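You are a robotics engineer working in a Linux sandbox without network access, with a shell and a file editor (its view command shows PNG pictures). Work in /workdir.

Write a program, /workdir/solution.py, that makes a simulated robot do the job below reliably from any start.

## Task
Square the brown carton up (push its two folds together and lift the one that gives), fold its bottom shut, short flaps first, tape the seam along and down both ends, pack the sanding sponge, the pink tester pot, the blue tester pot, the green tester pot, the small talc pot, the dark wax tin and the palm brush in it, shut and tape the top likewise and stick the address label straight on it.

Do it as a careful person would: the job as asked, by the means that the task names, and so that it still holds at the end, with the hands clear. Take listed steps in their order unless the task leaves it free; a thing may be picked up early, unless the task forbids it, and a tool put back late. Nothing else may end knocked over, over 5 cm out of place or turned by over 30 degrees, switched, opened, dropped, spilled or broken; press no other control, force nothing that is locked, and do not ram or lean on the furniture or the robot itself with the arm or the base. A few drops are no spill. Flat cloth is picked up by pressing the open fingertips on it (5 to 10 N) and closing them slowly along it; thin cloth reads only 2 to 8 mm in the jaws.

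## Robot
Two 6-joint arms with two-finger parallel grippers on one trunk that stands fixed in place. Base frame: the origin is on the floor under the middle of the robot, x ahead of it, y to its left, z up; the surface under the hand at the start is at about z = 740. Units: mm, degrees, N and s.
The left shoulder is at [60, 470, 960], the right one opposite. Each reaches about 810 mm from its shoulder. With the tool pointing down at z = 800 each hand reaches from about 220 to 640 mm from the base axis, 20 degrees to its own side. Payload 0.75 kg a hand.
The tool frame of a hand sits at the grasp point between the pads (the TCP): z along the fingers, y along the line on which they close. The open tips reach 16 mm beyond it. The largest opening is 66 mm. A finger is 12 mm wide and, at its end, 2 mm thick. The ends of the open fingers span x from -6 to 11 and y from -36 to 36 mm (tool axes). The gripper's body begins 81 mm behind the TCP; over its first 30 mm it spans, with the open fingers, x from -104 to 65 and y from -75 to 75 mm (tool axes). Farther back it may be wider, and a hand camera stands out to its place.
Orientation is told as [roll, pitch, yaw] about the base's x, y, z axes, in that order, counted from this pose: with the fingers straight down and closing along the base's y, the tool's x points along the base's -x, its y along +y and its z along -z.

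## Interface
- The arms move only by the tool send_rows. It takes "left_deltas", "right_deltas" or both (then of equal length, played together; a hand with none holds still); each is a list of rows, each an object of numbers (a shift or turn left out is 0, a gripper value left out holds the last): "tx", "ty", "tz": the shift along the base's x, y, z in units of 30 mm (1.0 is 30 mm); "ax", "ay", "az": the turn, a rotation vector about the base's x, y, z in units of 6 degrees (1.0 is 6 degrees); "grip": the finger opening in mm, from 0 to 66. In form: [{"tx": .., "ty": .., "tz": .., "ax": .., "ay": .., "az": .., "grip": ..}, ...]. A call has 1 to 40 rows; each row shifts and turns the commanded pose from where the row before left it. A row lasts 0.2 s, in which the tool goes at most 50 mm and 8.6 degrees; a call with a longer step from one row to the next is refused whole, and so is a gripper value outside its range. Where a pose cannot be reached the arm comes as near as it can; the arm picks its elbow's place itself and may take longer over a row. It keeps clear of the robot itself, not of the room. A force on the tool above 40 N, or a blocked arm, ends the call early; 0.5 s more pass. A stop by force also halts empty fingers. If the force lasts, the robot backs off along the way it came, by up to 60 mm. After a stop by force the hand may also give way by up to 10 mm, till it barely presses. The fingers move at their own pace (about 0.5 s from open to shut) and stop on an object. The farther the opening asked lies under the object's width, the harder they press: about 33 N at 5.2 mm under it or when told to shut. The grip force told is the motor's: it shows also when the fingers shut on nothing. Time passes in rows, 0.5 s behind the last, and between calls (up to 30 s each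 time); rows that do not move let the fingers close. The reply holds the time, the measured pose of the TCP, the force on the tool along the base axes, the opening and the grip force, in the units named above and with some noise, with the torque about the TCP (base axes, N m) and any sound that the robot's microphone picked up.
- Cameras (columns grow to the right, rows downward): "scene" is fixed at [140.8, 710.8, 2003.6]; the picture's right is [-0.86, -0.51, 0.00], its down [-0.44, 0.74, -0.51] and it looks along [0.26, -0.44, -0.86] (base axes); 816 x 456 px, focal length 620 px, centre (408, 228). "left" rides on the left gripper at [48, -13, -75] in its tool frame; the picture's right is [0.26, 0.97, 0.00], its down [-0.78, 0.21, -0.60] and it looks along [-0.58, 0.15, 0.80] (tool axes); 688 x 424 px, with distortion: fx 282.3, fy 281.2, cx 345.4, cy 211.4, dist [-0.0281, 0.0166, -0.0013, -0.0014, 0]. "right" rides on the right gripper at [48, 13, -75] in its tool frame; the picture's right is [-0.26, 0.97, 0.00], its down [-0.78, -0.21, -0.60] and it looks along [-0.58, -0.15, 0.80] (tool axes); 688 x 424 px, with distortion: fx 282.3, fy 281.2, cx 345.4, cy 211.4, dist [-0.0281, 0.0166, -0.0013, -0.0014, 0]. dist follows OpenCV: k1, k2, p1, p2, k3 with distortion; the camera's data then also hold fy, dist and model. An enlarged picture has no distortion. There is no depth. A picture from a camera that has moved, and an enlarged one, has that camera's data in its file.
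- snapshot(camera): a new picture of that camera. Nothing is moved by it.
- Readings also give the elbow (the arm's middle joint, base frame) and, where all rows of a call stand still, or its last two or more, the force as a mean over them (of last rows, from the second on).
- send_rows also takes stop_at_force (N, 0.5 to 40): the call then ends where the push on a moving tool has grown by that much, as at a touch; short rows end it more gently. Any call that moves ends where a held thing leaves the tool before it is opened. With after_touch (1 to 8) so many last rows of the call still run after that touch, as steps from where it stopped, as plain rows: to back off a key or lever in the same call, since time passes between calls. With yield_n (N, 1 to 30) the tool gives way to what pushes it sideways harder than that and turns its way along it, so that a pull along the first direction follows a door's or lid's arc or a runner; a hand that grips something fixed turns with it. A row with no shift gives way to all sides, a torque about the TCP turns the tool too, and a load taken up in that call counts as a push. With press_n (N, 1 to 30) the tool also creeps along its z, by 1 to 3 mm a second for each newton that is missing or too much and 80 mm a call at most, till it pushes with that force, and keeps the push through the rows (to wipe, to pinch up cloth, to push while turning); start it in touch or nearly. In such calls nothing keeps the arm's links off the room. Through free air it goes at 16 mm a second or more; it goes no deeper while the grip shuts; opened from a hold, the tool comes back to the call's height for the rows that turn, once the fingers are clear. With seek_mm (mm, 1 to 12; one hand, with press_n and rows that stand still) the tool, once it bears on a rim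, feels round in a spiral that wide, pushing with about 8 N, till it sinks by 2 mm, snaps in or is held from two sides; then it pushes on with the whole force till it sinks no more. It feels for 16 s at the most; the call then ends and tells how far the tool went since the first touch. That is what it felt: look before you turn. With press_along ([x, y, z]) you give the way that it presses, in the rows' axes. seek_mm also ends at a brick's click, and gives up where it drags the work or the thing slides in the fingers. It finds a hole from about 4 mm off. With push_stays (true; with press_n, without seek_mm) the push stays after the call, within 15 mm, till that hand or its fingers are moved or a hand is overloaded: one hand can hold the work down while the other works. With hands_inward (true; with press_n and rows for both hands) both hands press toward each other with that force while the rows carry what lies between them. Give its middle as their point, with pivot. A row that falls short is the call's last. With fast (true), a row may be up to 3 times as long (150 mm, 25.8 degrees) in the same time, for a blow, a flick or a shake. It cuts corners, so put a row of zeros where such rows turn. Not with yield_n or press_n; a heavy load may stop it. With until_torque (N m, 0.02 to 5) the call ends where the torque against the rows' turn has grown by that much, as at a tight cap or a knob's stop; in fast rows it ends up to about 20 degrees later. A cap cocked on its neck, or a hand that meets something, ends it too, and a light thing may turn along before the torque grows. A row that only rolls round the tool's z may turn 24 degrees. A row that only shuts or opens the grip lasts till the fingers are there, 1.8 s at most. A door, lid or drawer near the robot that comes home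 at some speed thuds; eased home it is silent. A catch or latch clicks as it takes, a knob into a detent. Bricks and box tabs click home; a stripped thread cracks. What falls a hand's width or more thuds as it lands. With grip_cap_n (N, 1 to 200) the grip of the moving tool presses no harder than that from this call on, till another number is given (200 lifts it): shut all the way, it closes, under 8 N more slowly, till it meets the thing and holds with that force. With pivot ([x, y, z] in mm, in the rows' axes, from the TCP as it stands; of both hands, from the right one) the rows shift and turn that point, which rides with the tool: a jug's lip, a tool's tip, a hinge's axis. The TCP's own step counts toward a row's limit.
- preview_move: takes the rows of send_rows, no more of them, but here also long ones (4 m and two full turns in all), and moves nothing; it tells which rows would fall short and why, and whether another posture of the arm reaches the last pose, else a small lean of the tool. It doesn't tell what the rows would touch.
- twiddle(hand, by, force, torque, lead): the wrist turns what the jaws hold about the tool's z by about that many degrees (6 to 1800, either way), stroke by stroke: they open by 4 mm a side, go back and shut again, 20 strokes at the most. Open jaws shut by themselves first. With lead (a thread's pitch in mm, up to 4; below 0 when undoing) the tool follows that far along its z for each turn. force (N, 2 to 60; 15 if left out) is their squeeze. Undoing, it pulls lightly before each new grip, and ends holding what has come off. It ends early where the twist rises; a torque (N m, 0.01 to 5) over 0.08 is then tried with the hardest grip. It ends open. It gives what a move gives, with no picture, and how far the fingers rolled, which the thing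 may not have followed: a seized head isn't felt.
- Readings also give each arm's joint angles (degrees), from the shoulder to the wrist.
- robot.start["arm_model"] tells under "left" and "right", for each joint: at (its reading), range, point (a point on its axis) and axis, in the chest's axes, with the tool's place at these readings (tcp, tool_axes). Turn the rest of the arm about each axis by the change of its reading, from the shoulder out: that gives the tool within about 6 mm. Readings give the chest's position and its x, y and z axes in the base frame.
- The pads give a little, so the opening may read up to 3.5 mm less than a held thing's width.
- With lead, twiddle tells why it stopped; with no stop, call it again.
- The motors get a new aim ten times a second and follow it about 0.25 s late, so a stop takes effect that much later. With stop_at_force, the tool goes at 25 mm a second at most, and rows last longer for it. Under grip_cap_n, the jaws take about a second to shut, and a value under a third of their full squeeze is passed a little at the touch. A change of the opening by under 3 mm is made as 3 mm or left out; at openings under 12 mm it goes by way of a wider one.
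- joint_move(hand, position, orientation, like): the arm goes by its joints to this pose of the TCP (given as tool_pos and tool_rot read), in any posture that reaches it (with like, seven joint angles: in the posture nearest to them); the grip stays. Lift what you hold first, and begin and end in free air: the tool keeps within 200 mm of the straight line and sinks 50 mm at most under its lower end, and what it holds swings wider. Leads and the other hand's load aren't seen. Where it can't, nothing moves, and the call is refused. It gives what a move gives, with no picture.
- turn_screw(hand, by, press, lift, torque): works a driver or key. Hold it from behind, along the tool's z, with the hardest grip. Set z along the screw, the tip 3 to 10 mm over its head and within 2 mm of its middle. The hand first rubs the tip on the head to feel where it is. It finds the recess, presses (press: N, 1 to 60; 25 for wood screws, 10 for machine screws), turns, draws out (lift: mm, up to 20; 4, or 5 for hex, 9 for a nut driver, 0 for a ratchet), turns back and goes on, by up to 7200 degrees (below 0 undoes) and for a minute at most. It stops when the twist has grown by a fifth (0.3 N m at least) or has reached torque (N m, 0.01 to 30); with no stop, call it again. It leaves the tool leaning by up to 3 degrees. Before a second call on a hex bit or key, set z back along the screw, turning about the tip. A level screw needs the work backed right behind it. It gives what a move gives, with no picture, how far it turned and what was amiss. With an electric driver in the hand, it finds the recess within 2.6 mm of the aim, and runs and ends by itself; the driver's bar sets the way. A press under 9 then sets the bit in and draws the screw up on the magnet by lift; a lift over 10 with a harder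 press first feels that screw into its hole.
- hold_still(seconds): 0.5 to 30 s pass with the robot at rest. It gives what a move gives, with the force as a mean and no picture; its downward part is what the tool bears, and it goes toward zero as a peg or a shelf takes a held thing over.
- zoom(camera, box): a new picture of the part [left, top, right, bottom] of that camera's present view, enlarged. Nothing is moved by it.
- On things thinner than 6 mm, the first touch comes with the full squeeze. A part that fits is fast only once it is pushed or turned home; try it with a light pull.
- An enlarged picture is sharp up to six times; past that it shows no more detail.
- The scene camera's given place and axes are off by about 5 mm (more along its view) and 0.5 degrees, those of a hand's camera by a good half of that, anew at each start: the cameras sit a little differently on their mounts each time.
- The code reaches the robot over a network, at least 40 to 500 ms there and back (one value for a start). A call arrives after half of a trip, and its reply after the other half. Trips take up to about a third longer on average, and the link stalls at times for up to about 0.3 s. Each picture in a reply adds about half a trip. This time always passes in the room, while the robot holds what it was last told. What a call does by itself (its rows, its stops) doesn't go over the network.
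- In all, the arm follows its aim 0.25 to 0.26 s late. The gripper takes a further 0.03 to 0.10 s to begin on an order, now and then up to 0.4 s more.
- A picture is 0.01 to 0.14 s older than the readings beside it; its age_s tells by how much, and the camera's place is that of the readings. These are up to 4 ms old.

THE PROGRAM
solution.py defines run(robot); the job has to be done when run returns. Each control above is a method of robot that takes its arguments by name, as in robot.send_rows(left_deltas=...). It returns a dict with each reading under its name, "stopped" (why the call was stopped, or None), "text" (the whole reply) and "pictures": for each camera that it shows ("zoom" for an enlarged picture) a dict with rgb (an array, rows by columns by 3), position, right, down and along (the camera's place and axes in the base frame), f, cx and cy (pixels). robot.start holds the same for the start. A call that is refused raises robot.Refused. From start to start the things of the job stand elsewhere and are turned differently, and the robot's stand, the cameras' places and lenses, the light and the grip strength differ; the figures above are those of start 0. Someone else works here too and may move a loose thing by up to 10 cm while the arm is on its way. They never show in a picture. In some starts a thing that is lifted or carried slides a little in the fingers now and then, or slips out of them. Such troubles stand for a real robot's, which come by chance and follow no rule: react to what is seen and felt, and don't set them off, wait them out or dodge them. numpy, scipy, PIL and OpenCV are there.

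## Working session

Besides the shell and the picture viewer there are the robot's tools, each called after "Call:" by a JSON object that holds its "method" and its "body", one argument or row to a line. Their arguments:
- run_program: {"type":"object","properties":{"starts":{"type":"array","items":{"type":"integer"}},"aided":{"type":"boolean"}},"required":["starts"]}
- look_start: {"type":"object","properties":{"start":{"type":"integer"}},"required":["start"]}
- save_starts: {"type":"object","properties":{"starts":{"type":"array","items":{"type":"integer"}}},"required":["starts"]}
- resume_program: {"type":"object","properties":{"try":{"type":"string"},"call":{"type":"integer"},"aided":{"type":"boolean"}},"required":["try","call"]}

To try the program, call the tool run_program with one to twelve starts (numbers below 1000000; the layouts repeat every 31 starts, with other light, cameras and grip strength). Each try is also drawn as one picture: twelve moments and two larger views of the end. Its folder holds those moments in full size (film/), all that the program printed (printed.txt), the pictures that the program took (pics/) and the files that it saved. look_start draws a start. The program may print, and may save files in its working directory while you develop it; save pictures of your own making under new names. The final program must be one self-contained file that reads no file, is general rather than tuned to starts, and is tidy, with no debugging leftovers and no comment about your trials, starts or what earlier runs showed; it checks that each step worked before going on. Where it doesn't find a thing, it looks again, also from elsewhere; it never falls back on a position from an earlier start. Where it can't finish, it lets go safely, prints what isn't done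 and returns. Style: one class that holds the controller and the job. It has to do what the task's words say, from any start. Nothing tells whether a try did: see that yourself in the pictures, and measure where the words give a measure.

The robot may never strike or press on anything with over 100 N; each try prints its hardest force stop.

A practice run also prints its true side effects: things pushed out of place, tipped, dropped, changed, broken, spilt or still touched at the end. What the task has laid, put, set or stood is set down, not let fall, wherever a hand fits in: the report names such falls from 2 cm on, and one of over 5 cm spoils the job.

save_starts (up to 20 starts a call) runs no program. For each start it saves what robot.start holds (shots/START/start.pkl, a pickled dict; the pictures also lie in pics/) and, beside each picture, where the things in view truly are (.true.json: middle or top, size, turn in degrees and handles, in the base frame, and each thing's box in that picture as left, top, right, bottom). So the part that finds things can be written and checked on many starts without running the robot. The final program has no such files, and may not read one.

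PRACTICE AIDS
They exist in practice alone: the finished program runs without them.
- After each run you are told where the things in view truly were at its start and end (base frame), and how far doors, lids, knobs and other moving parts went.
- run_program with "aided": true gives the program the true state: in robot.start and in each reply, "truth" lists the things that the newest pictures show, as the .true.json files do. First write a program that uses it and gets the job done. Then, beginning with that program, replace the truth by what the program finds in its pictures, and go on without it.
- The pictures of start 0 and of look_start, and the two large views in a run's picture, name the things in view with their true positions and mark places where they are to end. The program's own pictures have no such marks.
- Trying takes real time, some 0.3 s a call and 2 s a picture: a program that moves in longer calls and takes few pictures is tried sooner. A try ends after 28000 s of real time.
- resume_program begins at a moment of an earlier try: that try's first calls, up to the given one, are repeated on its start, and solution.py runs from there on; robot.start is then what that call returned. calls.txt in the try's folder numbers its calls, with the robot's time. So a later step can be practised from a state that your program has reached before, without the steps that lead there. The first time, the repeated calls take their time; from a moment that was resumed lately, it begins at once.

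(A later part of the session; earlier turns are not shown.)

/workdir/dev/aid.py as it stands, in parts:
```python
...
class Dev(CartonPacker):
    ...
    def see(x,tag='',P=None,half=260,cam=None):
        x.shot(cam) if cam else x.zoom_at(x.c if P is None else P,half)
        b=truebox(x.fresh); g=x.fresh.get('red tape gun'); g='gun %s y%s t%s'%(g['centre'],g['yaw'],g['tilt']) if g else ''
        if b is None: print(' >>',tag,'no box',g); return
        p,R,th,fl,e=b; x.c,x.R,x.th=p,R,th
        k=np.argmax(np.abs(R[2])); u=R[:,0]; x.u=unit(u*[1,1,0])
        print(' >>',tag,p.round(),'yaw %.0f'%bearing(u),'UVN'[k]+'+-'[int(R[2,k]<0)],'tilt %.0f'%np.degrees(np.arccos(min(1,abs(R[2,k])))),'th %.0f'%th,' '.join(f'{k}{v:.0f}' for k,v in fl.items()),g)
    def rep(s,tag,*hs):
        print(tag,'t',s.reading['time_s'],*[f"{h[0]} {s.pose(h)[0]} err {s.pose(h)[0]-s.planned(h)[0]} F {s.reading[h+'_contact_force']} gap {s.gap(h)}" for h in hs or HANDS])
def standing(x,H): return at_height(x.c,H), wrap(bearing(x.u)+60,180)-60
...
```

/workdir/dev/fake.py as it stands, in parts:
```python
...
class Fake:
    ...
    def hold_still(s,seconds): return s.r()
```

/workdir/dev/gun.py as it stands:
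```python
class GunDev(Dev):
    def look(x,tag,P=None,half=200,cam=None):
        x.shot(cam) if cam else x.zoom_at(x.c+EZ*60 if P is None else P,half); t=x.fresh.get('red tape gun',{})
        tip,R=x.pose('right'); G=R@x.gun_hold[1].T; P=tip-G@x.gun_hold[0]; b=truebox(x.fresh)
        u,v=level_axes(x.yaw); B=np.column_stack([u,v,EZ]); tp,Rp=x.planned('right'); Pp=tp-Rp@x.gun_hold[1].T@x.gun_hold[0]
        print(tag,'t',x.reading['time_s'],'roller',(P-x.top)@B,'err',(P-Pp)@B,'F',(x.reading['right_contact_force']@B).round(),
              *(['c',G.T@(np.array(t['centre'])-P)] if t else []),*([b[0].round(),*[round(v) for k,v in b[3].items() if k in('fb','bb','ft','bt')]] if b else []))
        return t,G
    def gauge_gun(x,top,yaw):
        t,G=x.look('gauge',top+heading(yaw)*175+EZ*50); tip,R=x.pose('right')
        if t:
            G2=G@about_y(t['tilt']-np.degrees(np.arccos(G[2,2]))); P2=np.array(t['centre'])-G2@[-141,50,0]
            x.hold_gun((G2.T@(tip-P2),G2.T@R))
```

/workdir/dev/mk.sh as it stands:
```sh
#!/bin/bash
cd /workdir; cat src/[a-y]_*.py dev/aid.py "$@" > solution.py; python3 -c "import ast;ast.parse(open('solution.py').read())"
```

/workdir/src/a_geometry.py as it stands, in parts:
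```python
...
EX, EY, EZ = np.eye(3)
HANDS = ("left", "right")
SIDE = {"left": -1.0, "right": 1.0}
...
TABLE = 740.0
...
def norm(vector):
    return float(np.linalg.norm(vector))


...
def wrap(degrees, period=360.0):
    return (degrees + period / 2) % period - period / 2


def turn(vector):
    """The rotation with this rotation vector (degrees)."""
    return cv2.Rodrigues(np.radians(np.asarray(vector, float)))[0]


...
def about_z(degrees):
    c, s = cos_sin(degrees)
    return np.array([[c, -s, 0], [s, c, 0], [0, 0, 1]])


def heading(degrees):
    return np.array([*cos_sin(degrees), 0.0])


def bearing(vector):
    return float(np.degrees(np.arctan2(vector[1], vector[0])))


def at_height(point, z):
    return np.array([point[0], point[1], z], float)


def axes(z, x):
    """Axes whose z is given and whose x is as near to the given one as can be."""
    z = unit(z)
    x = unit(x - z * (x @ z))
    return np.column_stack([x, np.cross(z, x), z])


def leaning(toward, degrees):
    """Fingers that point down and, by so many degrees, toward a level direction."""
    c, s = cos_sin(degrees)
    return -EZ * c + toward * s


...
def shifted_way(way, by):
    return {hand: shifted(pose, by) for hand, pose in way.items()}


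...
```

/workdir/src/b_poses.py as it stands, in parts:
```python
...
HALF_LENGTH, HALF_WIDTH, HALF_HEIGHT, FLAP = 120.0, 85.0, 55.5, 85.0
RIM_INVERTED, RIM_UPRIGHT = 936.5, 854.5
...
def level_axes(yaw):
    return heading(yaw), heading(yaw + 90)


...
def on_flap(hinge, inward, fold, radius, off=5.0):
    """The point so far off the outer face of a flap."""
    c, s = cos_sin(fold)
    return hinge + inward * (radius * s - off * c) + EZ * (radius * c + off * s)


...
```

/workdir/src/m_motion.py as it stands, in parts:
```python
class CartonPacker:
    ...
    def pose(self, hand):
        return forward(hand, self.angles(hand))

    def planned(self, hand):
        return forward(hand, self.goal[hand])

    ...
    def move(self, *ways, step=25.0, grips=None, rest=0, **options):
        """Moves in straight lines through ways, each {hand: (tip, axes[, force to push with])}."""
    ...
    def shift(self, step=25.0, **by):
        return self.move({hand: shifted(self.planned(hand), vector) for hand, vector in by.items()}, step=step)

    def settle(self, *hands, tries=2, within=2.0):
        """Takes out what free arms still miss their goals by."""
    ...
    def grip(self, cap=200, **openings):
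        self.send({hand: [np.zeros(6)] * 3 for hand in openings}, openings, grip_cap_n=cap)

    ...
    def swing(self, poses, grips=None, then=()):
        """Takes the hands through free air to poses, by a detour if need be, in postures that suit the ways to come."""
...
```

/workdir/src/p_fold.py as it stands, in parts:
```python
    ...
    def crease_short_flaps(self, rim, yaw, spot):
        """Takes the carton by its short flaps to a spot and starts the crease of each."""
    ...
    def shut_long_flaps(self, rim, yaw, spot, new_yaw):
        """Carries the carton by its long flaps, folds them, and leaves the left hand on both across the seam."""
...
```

View /workdir/tmp/m.png

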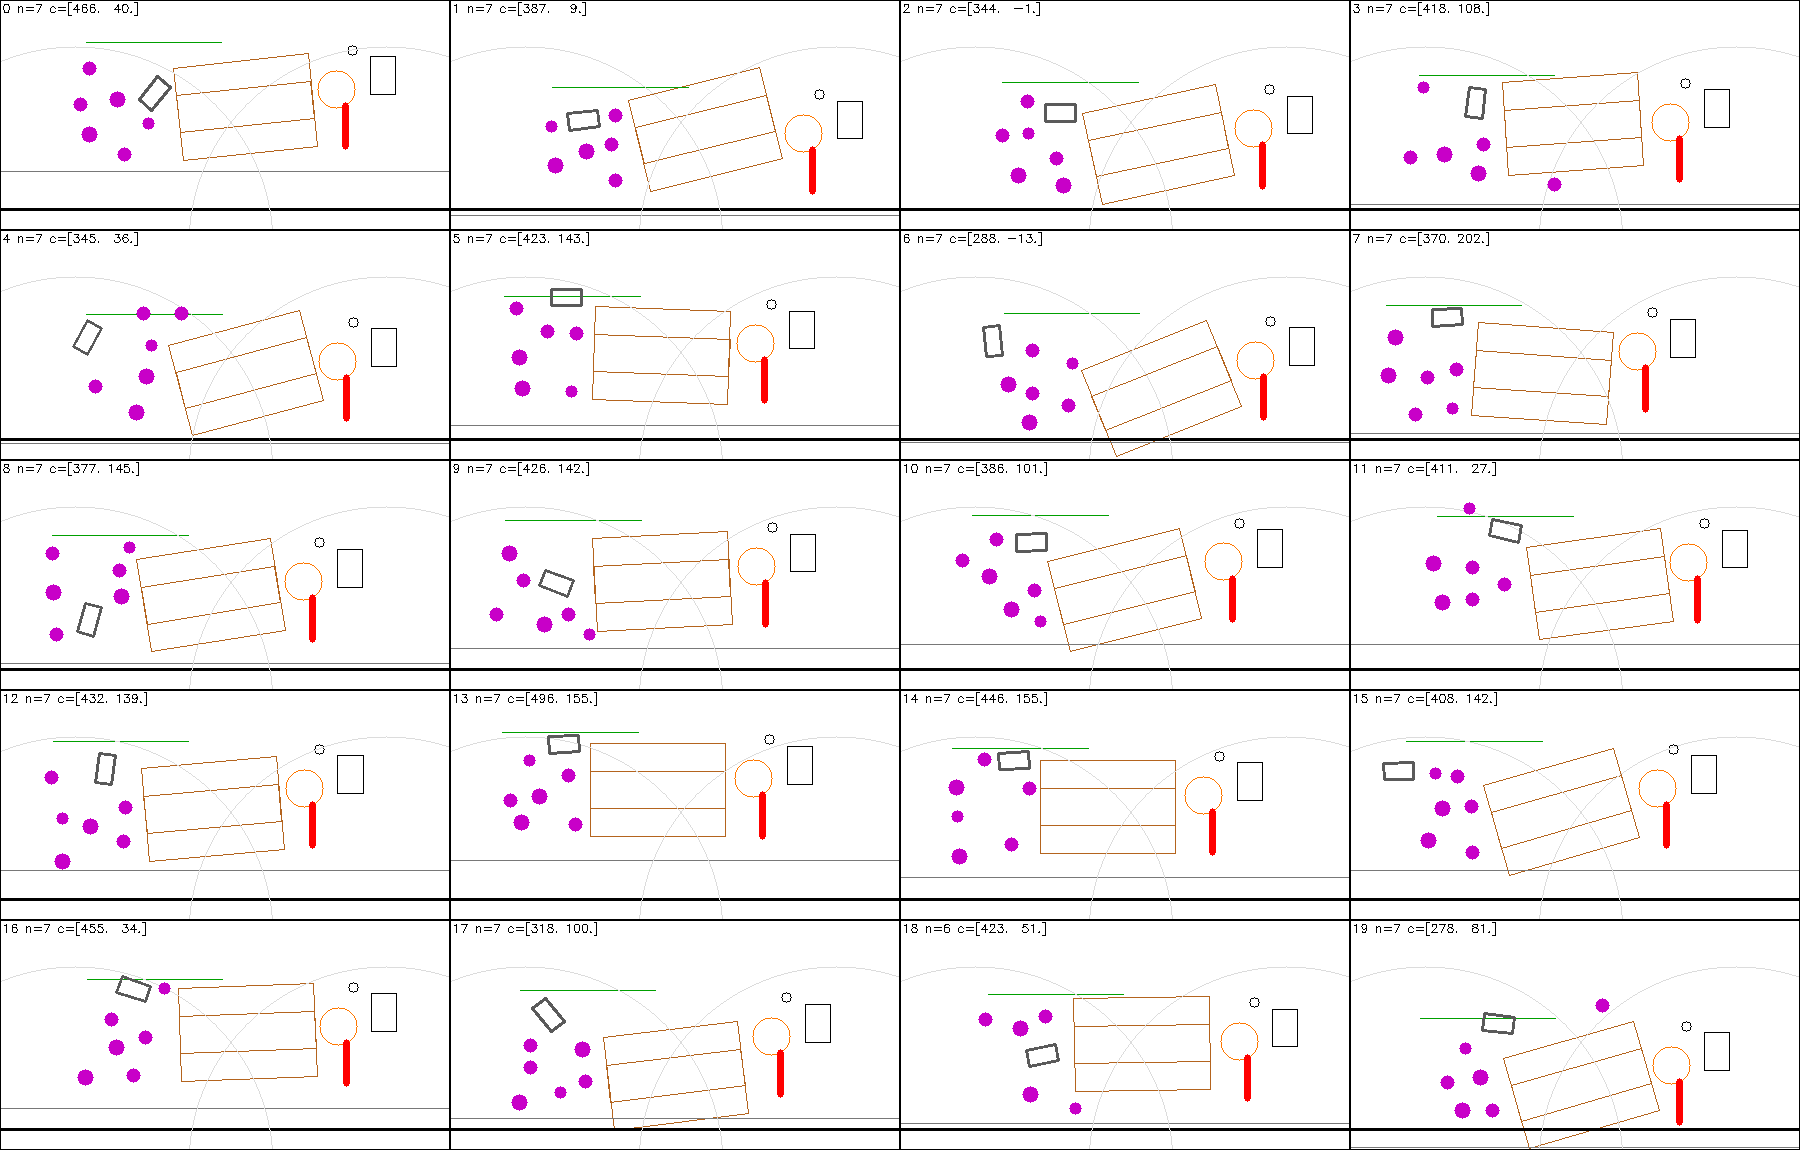

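```bash
cd /workdir && cat > src/r_turn.py <<'E'

    # ---- Turning over ----

    def insist(self, way, step):
        """Goes to a way's poses, taking its forces up again after a stop."""
        for _ in range(3):
            if self.move(way, step=step):
                return
            self.move({hand: (*self.planned(hand), pose[2]) for hand, pose in way.items()})

    def turn_over(self, top, yaw, spot):
        """Takes two opposite corners between the open fingers, rolls the carton over and sets it on its bottom."""
        corner = np.array([HALF_LENGTH + 3, HALF_WIDTH + 3])

        def pinch(middle, turned, roll, tilt, force=0.0, off=0.0):
            line = heading(turned)
            poses = {}
            for hand in HANDS:
                inward = -SIDE[hand] * line
                frame = turn(np.cross(EZ, inward) * tilt) @ turn(line * roll) @ axes(inward, EZ)
                poses[hand] = (middle - inward * (norm(corner) - 22 + off), frame, inward * force)
            return poses

        def log(t): self.see(t); self.rep('')
        low, high, down = top - 78 * EZ, at_height(spot, 950), at_height(spot, TABLE + 78)
        first, last = yaw - bearing(corner), -80.0
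        self.swing(shifted_way(pinch(low, first, 0, 35, off=65), 30 * EZ), dict.fromkeys(HANDS, 50))
        self.move(pinch(low, first, 0, 25, off=45))
        self.settle(*HANDS)
        self.move(pinch(low, first, 0, 25), pinch(low, first, 0, 25, 14), step=6, rest=2); log('pinched')
        self.insist(pinch(low + 25 * EZ, first, 0, 25, 14), 10)
        self.insist(pinch(high, last, 0, 0, 14), 10); log('up')
        for roll in (60, 120, 180):
            self.insist(pinch(high, last, roll, 0, 14), 15)
        log('180')
        self.insist(pinch(high - 60 * EZ, last, 180, 25, 14), 10); log('mid')
        self.insist(pinch(down + 15 * EZ, last, 180, 32, 14), 10); log('low')
        self.move(pinch(down - 10 * EZ, last, 180, 32, 12), pinch(down - 10 * EZ, last, 180, 32), step=4); log('down')
        self.move(pinch(down, last, 180, 32, off=40), shifted_way(pinch(down, last, 180, 45, off=75), 120 * EZ), step=15)
E
cat > dev/e.py <<'E'
def run(robot):
    x=GunDev(robot,900); x.see('start'); top,yaw=standing(x,940.)
    x.blocks['carton']=(at_height(top,840),about_z(yaw),np.array([125,90,100.]))
    x.turn_over(top,yaw,np.array([380,30,0.])); x.see('end')
    rim=at_height(x.c,RIM_UPRIGHT); yaw=wrap(bearing(x.u)+90,180)-90; spot=np.array([370,30,RIM_UPRIGHT])
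    x.blocks['carton']=(at_height(rim,840),about_z(yaw),np.array([125,90,100.]))
    x.crease_short_flaps(rim,yaw,spot); x.see('creased')
    rim=at_height(x.c,RIM_UPRIGHT); yaw=wrap(bearing(x.u)+90,180)-90; u,_=level_axes(yaw)
    def push(fold, lean, off=6.0, lift=0.0):
        return {hand: (on_flap(rim + SIDE[hand] * HALF_LENGTH * u + (lift - 3.5) * EZ, -SIDE[hand] * u, fold, 62, off),
                       axes(leaning(-SIDE[hand] * u, lean), -SIDE[hand] * u)) for hand in HANDS}
    bends = [push(*args) for args in ((15, 35), (30, 33), (50, 30), (70, 30), (90, 30), (110, 25), (128, 18), (140, 10), (150, 3), (168, 0))]
    x.swing(push(10, 35, 30, 50), dict.fromkeys(HANDS, 40))
    x.move(push(10, 35, 20), step=15); x.settle(*HANDS)
    x.move(*bends[:3], step=8)
    for n,wait in ((7,0),(7,20),(9,0),(9,20)):
        x.move(*bends[2:n],step=8,rest=2)
        if wait: x.reading=robot.hold_still(seconds=wait)
        x.see(f'in {n} {wait}')
        x.move(*bends[n-2:1:-1],push(50,30,25),step=15); x.see('out')
E
dev/mk.sh dev/gun.py dev/e.py
```

```text
(no output)
```

Call:
{"method": "resume_program", "body": {
  "try": "062_start9",
  "call": 172,
  "aided": true
}}

```text
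start 9: the program ran to its end; ended at 484 s after 69 calls; force stops 0; side effects: none; picture: runs/065_start9/film.png
truly, at the start (base frame, mm): brown carton middle [427.0, 141.0, 742.0], turned -87.0 degrees; sanding sponge middle [427.0, 377.0, 752.0], turned 69.0 degrees; brown carton inside top [377.0, 139.0, 828.0], turned -87.0 degrees; pink tester pot middle [332.0, 340.0, 762.0], turned -96.0 degrees; blue tester pot middle [435.0, 478.0, 762.0], turned 137.0 degrees; green tester pot middle [331.0, 558.0, 762.0], turned 155.0 degrees; small talc pot middle [517.0, 519.0, 762.0], turned -69.0 degrees; dark wax tin middle [302.0, 414.0, 753.0], turned -56.0 degrees; palm brush middle [270.0, 278.0, 761.0], turned 70.0 degrees; address label middle [518.0, -369.0, 815.0], turned -87.0 degrees; brown carton back bottom flap middle [337.0, -34.0, 752.0], turned to 0.0 degrees (shut 90.0, open 0.0); brown carton front bottom flap middle [328.0, 136.0, 742.0], turned to 0.0 degrees (shut 90.0, open 0.0); brown carton left bottom flap middle [330.0, 171.0, 749.0], turned to 0.0 degrees (shut 90.0, open 0.0); brown carton back wall middle [436.0, -28.0, 752.0], turned to 178.0 degrees (shut 90.0, open 0.0); brown carton left wall middle [425.0, 176.0, 749.0], turned to 2.0 degrees (shut 90.0, open 0.0); brown carton back top flap middle [534.0, -23.0, 752.0], turned to 0.0 degrees (shut 90.0, open 0.0)
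truly, at the end (base frame, mm): brown carton middle [462.0, 17.0, 797.0], turned -93.0 degrees; sanding sponge middle [429.0, 385.0, 752.0], turned 67.0 degrees; brown carton inside top [375.0, 22.0, 748.0], turned -93.0 degrees; pink tester pot middle [332.0, 340.0, 762.0], turned -96.0 degrees; blue tester pot middle [435.0, 478.0, 762.0], turned 137.0 degrees; green tester pot middle [331.0, 558.0, 762.0], turned 155.0 degrees; small talc pot middle [517.0, 519.0, 762.0], turned -69.0 degrees; dark wax tin middle [302.0, 414.0, 753.0], turned -56.0 degrees; palm brush middle [270.0, 278.0, 761.0], turned 70.0 degrees; address label middle [518.0, -369.0, 815.0], turned -87.0 degrees; brown carton right top flap middle [370.0, -59.0, 852.0], turned to 86.2 degrees (shut 90.0, open 0.0); brown carton left top flap middle [380.0, 98.0, 849.0], turned to 90.5 degrees (shut 90.0, open 0.0); brown carton left wall middle [381.0, 141.0, 797.0], turned to 88.5 degrees (shut 90.0, open 0.0); brown carton right wall middle [369.0, -102.0, 797.0], turned to 88.5 degrees (shut 90.0, open 0.0); brown carton back top flap middle [288.0, 22.0, 896.0], turned to -1.3 degrees (shut 90.0, open 0.0); brown carton front top flap middle [462.0, 17.0, 896.0], turned to 0.9 degrees (shut 90.0, open 0.0)
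truly, parts that move: brown carton back bottom flap turns from 90 (shut) to 0 (open) degrees: 0 at the start, 0 to 90.3 on the way, 90 at the end; brown carton front bottom flap turns from 90 (shut) to 0 (open) degrees: 0 at the start, 0 to 90.2 on the way, 90.2 at the end; brown carton left bottom flap turns from 90 (shut) to 0 (open) degrees: 0 at the start, 0 to 92.5 on the way, 89.7 at the end; brown carton back wall turns from 90 (shut) to 0 (open) degrees: 178 at the start, 90.7 to 178 on the way, 91.6 at the end; brown carton left wall turns from 90 (shut) to 0 (open) degrees: 2 at the start, 2 to 89.3 on the way, 88.5 at the end; brown carton back top flap turns from 90 (shut) to 0 (open) degrees: 0 at the start, -1.4 to 0 on the way, -1.3 at the end; brown carton front top flap turns from 90 (shut) to 0 (open) degrees: 2.1 at the start, 0.9 to 2.1 on the way, 0.9 at the end; brown carton right bottom flap turns from 90 (shut) to 0 (open) degrees: 91.2 at the start, 89.7 to 91.2 on the way, 89.7 at the end
eft the tool; the commanded pose is now the measured one
  !! stopped 340.4 stopped in row 9 (left hand): the held thing left the tool; the commanded pose is now the measured one
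 >> up [368.  16. 923.] yaw -34 V- tilt 1 th 89 bb90 lb92 rb90 
 t 342.9 l [343.  145.1 951.9] err [-14.5 -12.2   1.9] F [-5.8, 7.3, 2.4] gap 49.7 r [ 410.9 -100.6  941.5] err [ 8.5 -3.3 -8.5] F [11.5, -7.5, -7.5] gap 50.4
  !! stopped 348.4 stopped in row 5 (left hand): the held thing left the tool; the commanded pose is now the measured one
 >> 180 [396.  24. 976.] yaw -107 V+ tilt 26 th 89 bb90 lb90 rb90 
 t 356.1 l [367.3 165.9 947.7] err [ 9.7  8.6 -2.3] F [-1.7, 18.2, -5.3] gap 49.8 r [ 410.  -107.1  947.5] err [ 7.5 -9.8 -2.5] F [-1.0, -21.4, 0.7] gap 48.5
 >> mid [386.  22. 916.] yaw -107 V+ tilt 10 th 88 bb90 lb90 rb90 rt1 
 t 358.4 l [365.8 163.1 894.4] err [8.2 5.8 4.4] F [-1.5, 15.9, -7.8] gap 51.3 r [ 411.5 -103.6  881.1] err [ 9.  -6.3 -8.9] F [1.8, -15.3, -7.0] gap 49.6
 >> low [389.  23. 862.] yaw -107 V+ tilt 11 th 88 bb90 lb90 rb90 rt1 
 t 360.5 l [367.6 164.  836.4] err [10.   6.7  3.4] F [-6.8, 20.1, 3.3] gap 51.3 r [ 414.3 -103.7  828.8] err [11.8 -6.5 -4.2] F [-2.3, -19.9, 2.9] gap 49.9
 >> down [388.  22. 834.] yaw -107 V+ tilt 11 th 88 bb90 lb90 rb90 rt1 
 t 363.3 l [366.8 164.6 809.9] err [9.3 7.3 1.9] F [-4.8, 7.5, 2.2] gap 50.4 r [ 413.6 -105.8  800.2] err [11.1 -8.5 -7.8] F [-4.9, -9.5, 3.7] gap 49.0
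 >> end [373.  24. 797.] yaw -106 V+ tilt 0 th 88 ft1 bt-0 lt1 rt1 gun [477.0, -233.0, 769.0] y0.0 t0
 >> held [369.  26. 798.] yaw -108 V+ tilt 0 th 88 ft1 bt-0 lb90 lt-0 rt-3 
 >> left [374.  26. 804.] yaw -93 V+ tilt 3 th 88 ft1 bt-1 lt14 rb90 rt-9 
 >> right [373.  23. 797.] yaw -93 V+ tilt 0 th 88 ft1 bt-1 lt14 rt16 gun [477.0, -233.0, 769.0] y0.0 t0
 >> creased [373.  23. 797.] yaw -93 V+ tilt 0 th 88 ft1 bt-1 lt14 rt16 gun [477.0, -233.0, 769.0] y0.0 t0
 >> in 7 0 [375.  19. 797.] yaw -93 V+ tilt 0 th 88 lb90 lt127 rb90 rt120 
 >> out [375.  19. 797.] yaw -93 V+ tilt 0 th 88 ft1 bt-1 lb90 lt68 rt64 
 >> in 7 20 [375.  19. 797.] yaw -93 V+ tilt 0 th 88 lb90 lt128 rb90 rt120 
 >> out [375.  20. 797.] yaw -93 V+ tilt 0 th 88 ft1 bt-1 lb90 lt77 rt72 
 >> in 9 0 [375.  19. 797.] yaw -93 V+ tilt 0 th 88 bb90 lb90 lt148 rb90 rt142 
 >> out [375.  20. 797.] yaw -93 V+ tilt 0 th 88 ft1 bt-1 lb90 lt85 rt80 
 >> in 9 20 [375.  19. 797.] yaw -93 V+ tilt 0 th 88 bb90 lb90 lt148 rb90 rt142 
 >> out [375.  20. 797.] yaw -93 V+ tilt 0 th 88 ft1 bt-1 lb90 lt90 rt86
```

```bash
cd /workdir && python3 - <<'E'
import re
s=open('src/r_turn.py').read()
s=s.replace("step=6, rest=2); log('pinched')","step=6, rest=2)\n        self.grip(12, left=40, right=40); log('pinched')")
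s=s.replace("""self.move(pinch(down - 10 * EZ, last, 180, 32, 12), pinch(down - 10 * EZ, last, 180, 32), step=4); log('down')""","""self.insist(pinch(down - 10 * EZ, last, 180, 32, 12), 4); log('down')
        self.move(pinch(down - 10 * EZ, last, 180, 32), grips=dict.fromkeys(HANDS, 54), grip_cap_n=200)""")
open('src/r_turn.py','w').write(s)
s=open('dev/e.py').read()
s=s.replace("((7,0),(7,20),(9,0),(9,20))","((7,30),(7,30),(7,30),(7,30))")
open('dev/e.py','w').write(s)
E
dev/mk.sh dev/gun.py dev/e.py
```

```text
(no output)
```

Call:
{"method": "resume_program", "body": {
  "try": "062_start9",
  "call": 172,
  "aided": true
}}

```text
start 9: the program ran to its end; ended at 558 s after 69 calls; force stops 0; side effects: none; picture: runs/066_start9/film.png
truly, at the start (base frame, mm): brown carton middle [427.0, 141.0, 742.0], turned -87.0 degrees; sanding sponge middle [427.0, 377.0, 752.0], turned 69.0 degrees; brown carton inside top [377.0, 139.0, 828.0], turned -87.0 degrees; pink tester pot middle [332.0, 340.0, 762.0], turned -96.0 degrees; blue tester pot middle [435.0, 478.0, 762.0], turned 137.0 degrees; green tester pot middle [331.0, 558.0, 762.0], turned 155.0 degrees; small talc pot middle [517.0, 519.0, 762.0], turned -69.0 degrees; dark wax tin middle [302.0, 414.0, 753.0], turned -56.0 degrees; palm brush middle [270.0, 278.0, 761.0], turned 70.0 degrees; address label middle [518.0, -369.0, 815.0], turned -87.0 degrees; brown carton back bottom flap middle [337.0, -34.0, 752.0], turned to 0.0 degrees (shut 90.0, open 0.0); brown carton front bottom flap middle [328.0, 136.0, 742.0], turned to 0.0 degrees (shut 90.0, open 0.0); brown carton left bottom flap middle [330.0, 171.0, 749.0], turned to 0.0 degrees (shut 90.0, open 0.0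); brown carton back wall middle [436.0, -28.0, 752.0], turned to 178.0 degrees (shut 90.0, open 0.0); brown carton left wall middle [425.0, 176.0, 749.0], turned to 2.0 degrees (shut 90.0, open 0.0); brown carton back top flap middle [534.0, -23.0, 752.0], turned to 0.0 degrees (shut 90.0, open 0.0)
truly, at the end (base frame, mm): brown carton middle [464.0, 16.0, 797.0], turned -94.0 degrees; sanding sponge middle [429.0, 385.0, 752.0], turned 67.0 degrees; pink tester pot middle [332.0, 340.0, 762.0], turned -96.0 degrees; blue tester pot middle [435.0, 478.0, 762.0], turned 137.0 degrees; green tester pot middle [331.0, 558.0, 762.0], turned 155.0 degrees; small talc pot middle [517.0, 519.0, 762.0], turned -69.0 degrees; dark wax tin middle [302.0, 414.0, 753.0], turned -56.0 degrees; palm brush middle [270.0, 278.0, 761.0], turned 70.0 degrees; address label middle [518.0, -369.0, 815.0], turned -87.0 degrees; brown carton right top flap middle [370.0, -60.0, 862.0], turned to 72.9 degrees (shut 90.0, open 0.0); brown carton left top flap middle [385.0, 99.0, 858.0], turned to 78.9 degrees (shut 90.0, open 0.0); brown carton left wall middle [387.0, 141.0, 797.0], turned to 87.8 degrees (shut 90.0, open 0.0); brown carton right wall middle [368.0, -102.0, 797.0], turned to 87.8 degrees (shut 90.0, open 0.0); brown carton back top flap middle [290.0, 23.0, 896.0], turned to -1.2 degrees (shut 90.0, open 0.0); brown carton front top flap middle [464.0, 16.0, 896.0], turned to 0.2 degrees (shut 90.0, open 0.0); brown carton left bottom flap middle [385.0, 98.0, 745.0], turned to 89.7 degrees (shut 90.0, open 0.0)
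truly, parts that move: brown carton back bottom flap turns from 90 (shut) to 0 (open) degrees: 0 at the start, 0 to 90.3 on the way, 90.3 at the end; brown carton front bottom flap turns from 90 (shut) to 0 (open) degrees: 0 at the start, 0 to 90.2 on the way, 90.2 at the end; brown carton left bottom flap turns from 90 (shut) to 0 (open) degrees: 0 at the start, 0 to 92.5 on the way, 89.7 at the end; brown carton back wall turns from 90 (shut) to 0 (open) degrees: 178 at the start, 90.7 to 178 on the way, 92.2 at the end; brown carton left wall turns from 90 (shut) to 0 (open) degrees: 2 at the start, 2 to 89.3 on the way, 87.8 at the end; brown carton back top flap turns from 90 (shut) to 0 (open) degrees: 0 at the start, -1.4 to 0 on the way, -1.2 at the end; brown carton front top flap turns from 90 (shut) to 0 (open) degrees: 2.1 at the start, 0.2 to 2.1 on the way, 0.2 at the end; brown carton right bottom flap turns from 90 (shut) to 0 (open) degrees: 91.2 at the start, 89.7 to 91.2 on the way, 89.7 at the end
91 rt1 
 t 332.3 l [378.8  85.6 862.6] err [-1.1 -3.4  0.6] F [-9.9, 17.5, 2.0] gap 51.0 r [ 482.9 -159.8  861.8] err [ 9.4 -8.  -0.2] F [14.6, -13.4, -0.7] gap 49.0
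 >> up [371.  21. 969.] yaw -38 V- tilt 1 th 89 lb92 lt-0 rb90 rt1 
 t 337.7 l [351.1 153.8 948.5] err [-6.4 -3.5 -1.5] F [-2.2, 12.0, 1.4] gap 48.6 r [407.7 -98.6 948.5] err [ 5.2 -1.3 -1.5] F [9.9, -10.0, -5.8] gap 48.0
  !! stopped 344.1 stopped in row 9 (left hand): the held thing left the tool; the commanded pose is now the measured one
 >> 180 [388.  21. 937.] yaw -110 V+ tilt 8 th 88 lb90 lt-0 rb90 rt1 
 t 350.5 l [370.7 166.2 952.9] err [13.1  8.9  2.9] F [-3.2, 20.9, -8.6] gap 39.0 r [ 413.9 -107.6  948.9] err [ 11.4 -10.3  -1.1] F [2.6, -21.9, 1.7] gap 39.2
 >> mid [389.  26. 870.] yaw -112 V+ tilt 5 th 88 lb90 lt-0 rb90 rt1 
 t 352.8 l [373.9 169.4 894.1] err [16.3 12.2  4.1] F [-0.8, 19.9, -7.5] gap 39.0 r [ 412.7 -106.5  879. ] err [ 10.2  -9.2 -11. ] F [2.9, -19.3, -8.7] gap 39.3
 >> low [390.  26. 815.] yaw -112 V+ tilt 7 th 88 lb90 lt-0 rb90 rt1 
 t 354.9 l [376.4 170.  836.7] err [18.8 12.7  3.7] F [-5.9, 23.5, 3.6] gap 39.2 r [ 411.9 -107.5  823.9] err [  9.5 -10.3  -9.1] F [-6.0, -23.7, 2.7] gap 39.3
 >> down [389.  25. 798.] yaw -109 V+ tilt 0 th 88 lb90 lt-0 rb90 rt1 
 t 357.1 l [374.6 168.4 815.5] err [17.  11.1  7.5] F [-9.3, 26.8, 13.3] gap 40.9 r [ 416.1 -105.2  806.4] err [13.7 -7.9 -1.6] F [-7.8, -25.3, 10.8] gap 41.2
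 >> end [378.  23. 797.] yaw -107 V+ tilt 0 th 88 ft1 bt-0 lt-0 rt1 gun [478.0, -234.0, 769.0] y-1.0 t0
 >> held [374.  25. 798.] yaw -109 V+ tilt 0 th 88 ft1 bt-0 lb90 lt-0 rt-3 
 >> left [375.  25. 804.] yaw -93 V+ tilt 3 th 88 ft1 bt-1 lt14 rb90 rt-9 
 >> right [374.  23. 797.] yaw -94 V+ tilt 0 th 88 ft1 bt-1 lt14 rt16 gun [478.0, -234.0, 769.0] y-1.0 t0
 >> creased [374.  23. 797.] yaw -94 V+ tilt 0 th 88 ft1 bt-1 lt14 rt16 gun [478.0, -234.0, 769.0] y-1.0 t0
 >> in 7 30 [377.  20. 797.] yaw -94 V+ tilt 0 th 88 lb90 lt130 rb90 rt121 
 >> out [377.  20. 797.] yaw -94 V+ tilt 0 th 88 ft0 bt-1 lb90 lt79 rt73 
 >> in 7 30 [377.  20. 797.] yaw -94 V+ tilt 0 th 88 lb90 lt130 rb90 rt121 
 >> out [377.  20. 797.] yaw -94 V+ tilt 0 th 88 ft0 bt-1 lb90 lt79 rt73 
 >> in 7 30 [377.  20. 797.] yaw -94 V+ tilt 0 th 88 lb90 lt130 rb90 rt120 
 >> out [377.  20. 797.] yaw -94 V+ tilt 0 th 88 ft0 bt-1 lb90 lt79 rt73 
 >> in 7 30 [377.  20. 797.] yaw -94 V+ tilt 0 th 88 lb90 lt130 rb90 rt121 
 >> out [377.  20. 797.] yaw -94 V+ tilt 0 th 88 ft0 bt-1 lb90 lt79 rt73
```

```bash
cd /workdir && head -22 runs/066_start9/printed.txt | cut -c1-200
```

```text
 >> start [427. -31. 881.] yaw -33 V- tilt 0 th 89 fb90 ft2 bb90 rb91 gun [476.0, -230.0, 769.0] y1.0 t0
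 >> pinched [423. -46. 881.] yaw -29 V- tilt 0 th 89 lb92 rb91 rt1 
 t 332.3 l [378.8  85.6 862.6] err [-1.1 -3.4  0.6] F [-9.9, 17.5, 2.0] gap 51.0 r [ 482.9 -159.8  861.8] err [ 9.4 -8.  -0.2] F [14.6, -13.4, -0.7] gap 49.0
 >> up [371.  21. 969.] yaw -38 V- tilt 1 th 89 lb92 lt-0 rb90 rt1 
 t 337.7 l [351.1 153.8 948.5] err [-6.4 -3.5 -1.5] F [-2.2, 12.0, 1.4] gap 48.6 r [407.7 -98.6 948.5] err [ 5.2 -1.3 -1.5] F [9.9, -10.0, -5.8] gap 48.0
  !! stopped 344.1 stopped in row 9 (left hand): the held thing left the tool; the commanded pose is now the measured one
 >> 180 [388.  21. 937.] yaw -110 V+ tilt 8 th 88 lb90 lt-0 rb90 rt1 
 t 350.5 l [370.7 166.2 952.9] err [13.1  8.9  2.9] F [-3.2, 20.9, -8.6] gap 39.0 r [ 413.9 -107.6  948.9] err [ 11.4 -10.3  -1.1] F [2.6, -21.9, 1.7] gap 39.2
 >> mid [389.  26. 870.] yaw -112 V+ tilt 5 th 88 lb90 lt-0 rb90 rt1 
 t 352.8 l [373.9 169.4 894.1] err [16.3 12.2  4.1] F [-0.8, 19.9, -7.5] gap 39.0 r [ 412.7 -106.5  879. ] err [ 10.2  -9.2 -11. ] F [2.9, -19.3, -8.7] gap 39.3
 >> low [390.  26. 815.] yaw -112 V+ tilt 7 th 88 lb90 lt-0 rb90 rt1 
 t 354.9 l [376.4 170.  836.7] err [18.8 12.7  3.7] F [-5.9, 23.5, 3.6] gap 39.2 r [ 411.9 -107.5  823.9] err [  9.5 -10.3  -9.1] F [-6.0, -23.7, 2.7] gap 39.3
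 >> down [389.  25. 798.] yaw -109 V+ tilt 0 th 88 lb90 lt-0 rb90 rt1 
 t 357.1 l [374.6 168.4 815.5] err [17.  11.1  7.5] F [-9.3, 26.8, 13.3] gap 40.9 r [ 416.1 -105.2  806.4] err [13.7 -7.9 -1.6] F [-7.8, -25.3, 10.8] gap 41.2
 >> end [378.  23. 797.] yaw -107 V+ tilt 0 th 88 ft1 bt-0 lt-0 rt1 gun [478.0, -234.0, 769.0] y-1.0 t0
 >> held [374.  25. 798.] yaw -109 V+ tilt 0 th 88 ft1 bt-0 lb90 lt-0 rt-3 
 >> left [375.  25. 804.] yaw -93 V+ tilt 3 th 88 ft1 bt-1 lt14 rb90 rt-9 
 >> right [374.  23. 797.] yaw -94 V+ tilt 0 th 88 ft1 bt-1 lt14 rt16 gun [478.0, -234.0, 769.0] y-1.0 t0
 >> creased [374.  23. 797.] yaw -94 V+ tilt 0 th 88 ft1 bt-1 lt14 rt16 gun [478.0, -234.0, 769.0] y-1.0 t0
 >> in 7 30 [377.  20. 797.] yaw -94 V+ tilt 0 th 88 lb90 lt130 rb90 rt121 
 >> out [377.  20. 797.] yaw -94 V+ tilt 0 th 88 ft0 bt-1 lb90 lt79 rt73 
 >> in 7 30 [377.  20. 797.] yaw -94 V+ tilt 0 th 88 lb90 lt130 rb90 rt121 
```

```bash
cd /workdir && tail -2 runs/066_start9/calls.txt; cat > dev/e.py <<'E'
def run(robot):
    x=GunDev(robot,900); x.see('start')
    rim=at_height(x.c,RIM_UPRIGHT); yaw=wrap(bearing(x.u)+90,180)-90; u,_=level_axes(yaw)
    x.shift(left=100*EZ+40*EY,right=100*EZ-40*EY)
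    x.blocks['carton']=(at_height(rim,840),about_z(yaw),np.array([125,90,100.]))
    x.rep=lambda *a:0
    x.shut_long_flaps(rim,yaw,np.array([420,-30,RIM_UPRIGHT]),-38)
E
dev/mk.sh dev/gun.py dev/e.py
```

```text
240 558.1 s send_rows
241 558.3 s zoom
```

Call:
{"method": "resume_program", "body": {
  "try": "066_start9",
  "call": 241,
  "aided": true
}}

```text
start 9: the program ran to its end; ended at 619 s after 50 calls; force stops 6, the hardest at 41 N; side effects: kit carton left top is still touched; kit carton front top is still touched; picture: runs/067_start9/film.png
truly, at the start (base frame, mm): brown carton middle [427.0, 141.0, 742.0], turned -87.0 degrees; sanding sponge middle [427.0, 377.0, 752.0], turned 69.0 degrees; brown carton inside top [377.0, 139.0, 828.0], turned -87.0 degrees; pink tester pot middle [332.0, 340.0, 762.0], turned -96.0 degrees; blue tester pot middle [435.0, 478.0, 762.0], turned 137.0 degrees; green tester pot middle [331.0, 558.0, 762.0], turned 155.0 degrees; small talc pot middle [517.0, 519.0, 762.0], turned -69.0 degrees; dark wax tin middle [302.0, 414.0, 753.0], turned -56.0 degrees; palm brush middle [270.0, 278.0, 761.0], turned 70.0 degrees; address label middle [518.0, -369.0, 815.0], turned -87.0 degrees; brown carton back bottom flap middle [337.0, -34.0, 752.0], turned to 0.0 degrees (shut 90.0, open 0.0); brown carton front bottom flap middle [328.0, 136.0, 742.0], turned to 0.0 degrees (shut 90.0, open 0.0); brown carton left bottom flap middle [330.0, 171.0, 749.0], turned to 0.0 degrees (shut 90.0, open 0.0); brown carton back wall middle [436.0, -28.0, 752.0], turned to 178.0 degrees (shut 90.0, open 0.0); brown carton left wall middle [425.0, 176.0, 749.0], turned to 2.0 degrees (shut 90.0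, open 0.0); brown carton back top flap middle [534.0, -23.0, 752.0], turned to 0.0 degrees (shut 90.0, open 0.0)
truly, at the end (base frame, mm): brown carton middle [452.0, 16.0, 797.0], turned -9.0 degrees; sanding sponge middle [429.0, 385.0, 752.0], turned 67.0 degrees; brown carton inside top [438.0, -70.0, 748.0], turned -9.0 degrees; pink tester pot middle [332.0, 340.0, 762.0], turned -96.0 degrees; blue tester pot middle [435.0, 478.0, 762.0], turned 137.0 degrees; green tester pot middle [331.0, 558.0, 762.0], turned 155.0 degrees; small talc pot middle [517.0, 519.0, 762.0], turned -69.0 degrees; dark wax tin middle [302.0, 414.0, 753.0], turned -56.0 degrees; palm brush middle [270.0, 278.0, 761.0], turned 70.0 degrees; address label middle [518.0, -369.0, 815.0], turned -87.0 degrees; brown carton front top flap middle [451.0, 12.0, 896.0], turned to 5.2 degrees (shut 90.0, open 0.0); brown carton left top flap middle [359.0, -58.0, 853.0], turned to 85.2 degrees (shut 90.0, open 0.0); brown carton left wall middle [317.0, -51.0, 797.0], turned to 90.5 degrees (shut 90.0, open 0.0); brown carton front bottom flap middle [445.0, -27.0, 742.0], turned to 90.0 degrees (shut 90.0, open 0.0); brown carton right top flap middle [517.0, -82.0, 862.0], turned to 72.9 degrees (shut 90.0, open 0.0); brown carton back top flap middle [423.0, -156.0, 896.0], turned to -0.9 degrees (shut 90.0, open 0.0)
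truly, parts that move: brown carton back bottom flap turns from 90 (shut) to 0 (open) degrees: 0 at the start, 0 to 90.3 on the way, 90 at the end; brown carton front bottom flap turns from 90 (shut) to 0 (open) degrees: 0 at the start, 0 to 90.2 on the way, 90 at the end; brown carton left bottom flap turns from 90 (shut) to 0 (open) degrees: 0 at the start, 0 to 92.5 on the way, 89.7 at the end; brown carton back wall turns from 90 (shut) to 0 (open) degrees: 178 at the start, 89.5 to 178 on the way, 89.5 at the end; brown carton left wall turns from 90 (shut) to 0 (open) degrees: 2 at the start, 2 to 90.5 on the way, 90.5 at the end; brown carton back top flap turns from 90 (shut) to 0 (open) degrees: 0 at the start, -9.3 to 11.2 on the way, -0.9 at the end; brown carton front top flap turns from 90 (shut) to 0 (open) degrees: 2.1 at the start, 0.2 to 11.1 on the way, 5.2 at the end; brown carton right bottom flap turns from 90 (shut) to 0 (open) degrees: 91.2 at the start, 89.7 to 91.2 on the way, 89.7 at the end
 >> start [377.  19. 797.] yaw -94 V+ tilt 0 th 88 ft0 bt-1 lt79 rb90 rt73 
 >> held [379.  24. 797.] yaw -95 V+ tilt 0 th 88 ft0 bt1 lt79 rt73 
 >> carried [425. -28. 800.] yaw -39 V+ tilt 1 th 88 ft2 bt1 lt79 rt73 
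 >> 0 [426. -25. 801.] yaw -40 V+ tilt 3 th 88 fb90 ft2 bt1 lt79 rt73 
 >> 15 [429. -21. 801.] yaw -38 V+ tilt 3 th 90 fb90 ft2 bt9 lt79 rt73 
  !! stopped 589.5 stopped in row 3 (right hand): the force on the tool passed its limit at 40 N (the readings are from after the
 >> 30 [438.  -9. 800.] yaw -37 V+ tilt 2 th 90 fb90 ft4 bt7 lt79 rt73 
  !! stopped 591.7 stopped in row 5 (right hand): the force on the tool passed its limit at 40 N (the readings are from after the
 >> 45 [443.  -4. 797.] yaw -36 V+ tilt 0 th 90 fb90 ft5 bt10 lt79 rt73 
  !! stopped 593.8 stopped in row 6 (right hand): the force on the tool passed its limit at 40 N (the readings are from after the
 >> 60 [452.   3. 797.] yaw -35 V+ tilt 0 th 90 fb90 ft6 bt10 lt79 rt73 
  !! stopped 595.9 stopped in row 7 (right hand): the force on the tool passed its limit at 40 N (the readings are from after the
 >> 75 [456.   7. 797.] yaw -34 V+ tilt 0 th 90 fb90 ft5 bt10 lt79 rt73 
  !! stopped 598.1 stopped in row 7 (right hand): the force on the tool passed its limit at 40 N (the readings are from after the
 >> 90 [458.   9. 797.] yaw -34 V+ tilt 0 th 90 fb90 ft5 bt10 lt79 rt74 
 >> pressed [458.   9. 797.] yaw -34 V+ tilt 0 th 90 fb90 ft5 bt10 lt80 rt74 
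 >> creased [466.   6. 802.] yaw -33 V+ tilt 4 th 90 fb90 ft11 bt8 lt79 rt74 
 >> opened [464.   5. 804.] yaw -29 V+ tilt 5 th 90 fb90 ft9 bt11 lt79 rt75 
  !! stopped 609.0 stopped in row 3 (left hand): the arm was blocked (hand on something outside); the commanded pose is now the m
 >> 40 [466.   4. 804.] yaw -29 V+ tilt 5 th 90 fb90 ft8 bt10 lt79 rt75 
 >> 55 [455. -40. 797.] yaw -3 V+ tilt 0 th 90 fb90 ft9 bt11 lt79 rt75 
 >> 72 [454. -44. 797.] yaw -2 V+ tilt 0 th 90 fb90 ft9 bt11 lt79 rt76 
 >> 90 [437. -69. 797.] yaw -9 V+ tilt 0 th 90 fb90 ft6 bt-1 lt86 rt73 
  !! stopped 617.4 stopped in row 6 (left hand): the force on the tool passed its limit at 41 N (the readings are from after the 
 >> shut [437. -70. 797.] yaw -9 V+ tilt 0 th 90 fb90 ft5 bb90 bt-1 lt85 rt73
```

```bash
cd /workdir && grep -n "zoom" runs/066_start9/calls.txt | sed -n '1,200p' | tail -22 | head -12; python3 -c "
from PIL import Image
a=Image.open('shots/9/pics/000_left.png').resize((1032,636),Image.LANCZOS); a.save('tmp/m.png')"
```

```text
157:157 279.3 s zoom
162:162 287.2 s zoom
174:174 312.0 s zoom
181:181 332.4 s zoom
184:184 337.9 s zoom
190:190 350.7 s zoom
192:192 352.9 s zoom
194:194 355.0 s zoom
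196:196 357.3 s zoom
199:199 361.8 s zoom
206:206 375.6 s zoom
211:211 386.9 s zoom
```

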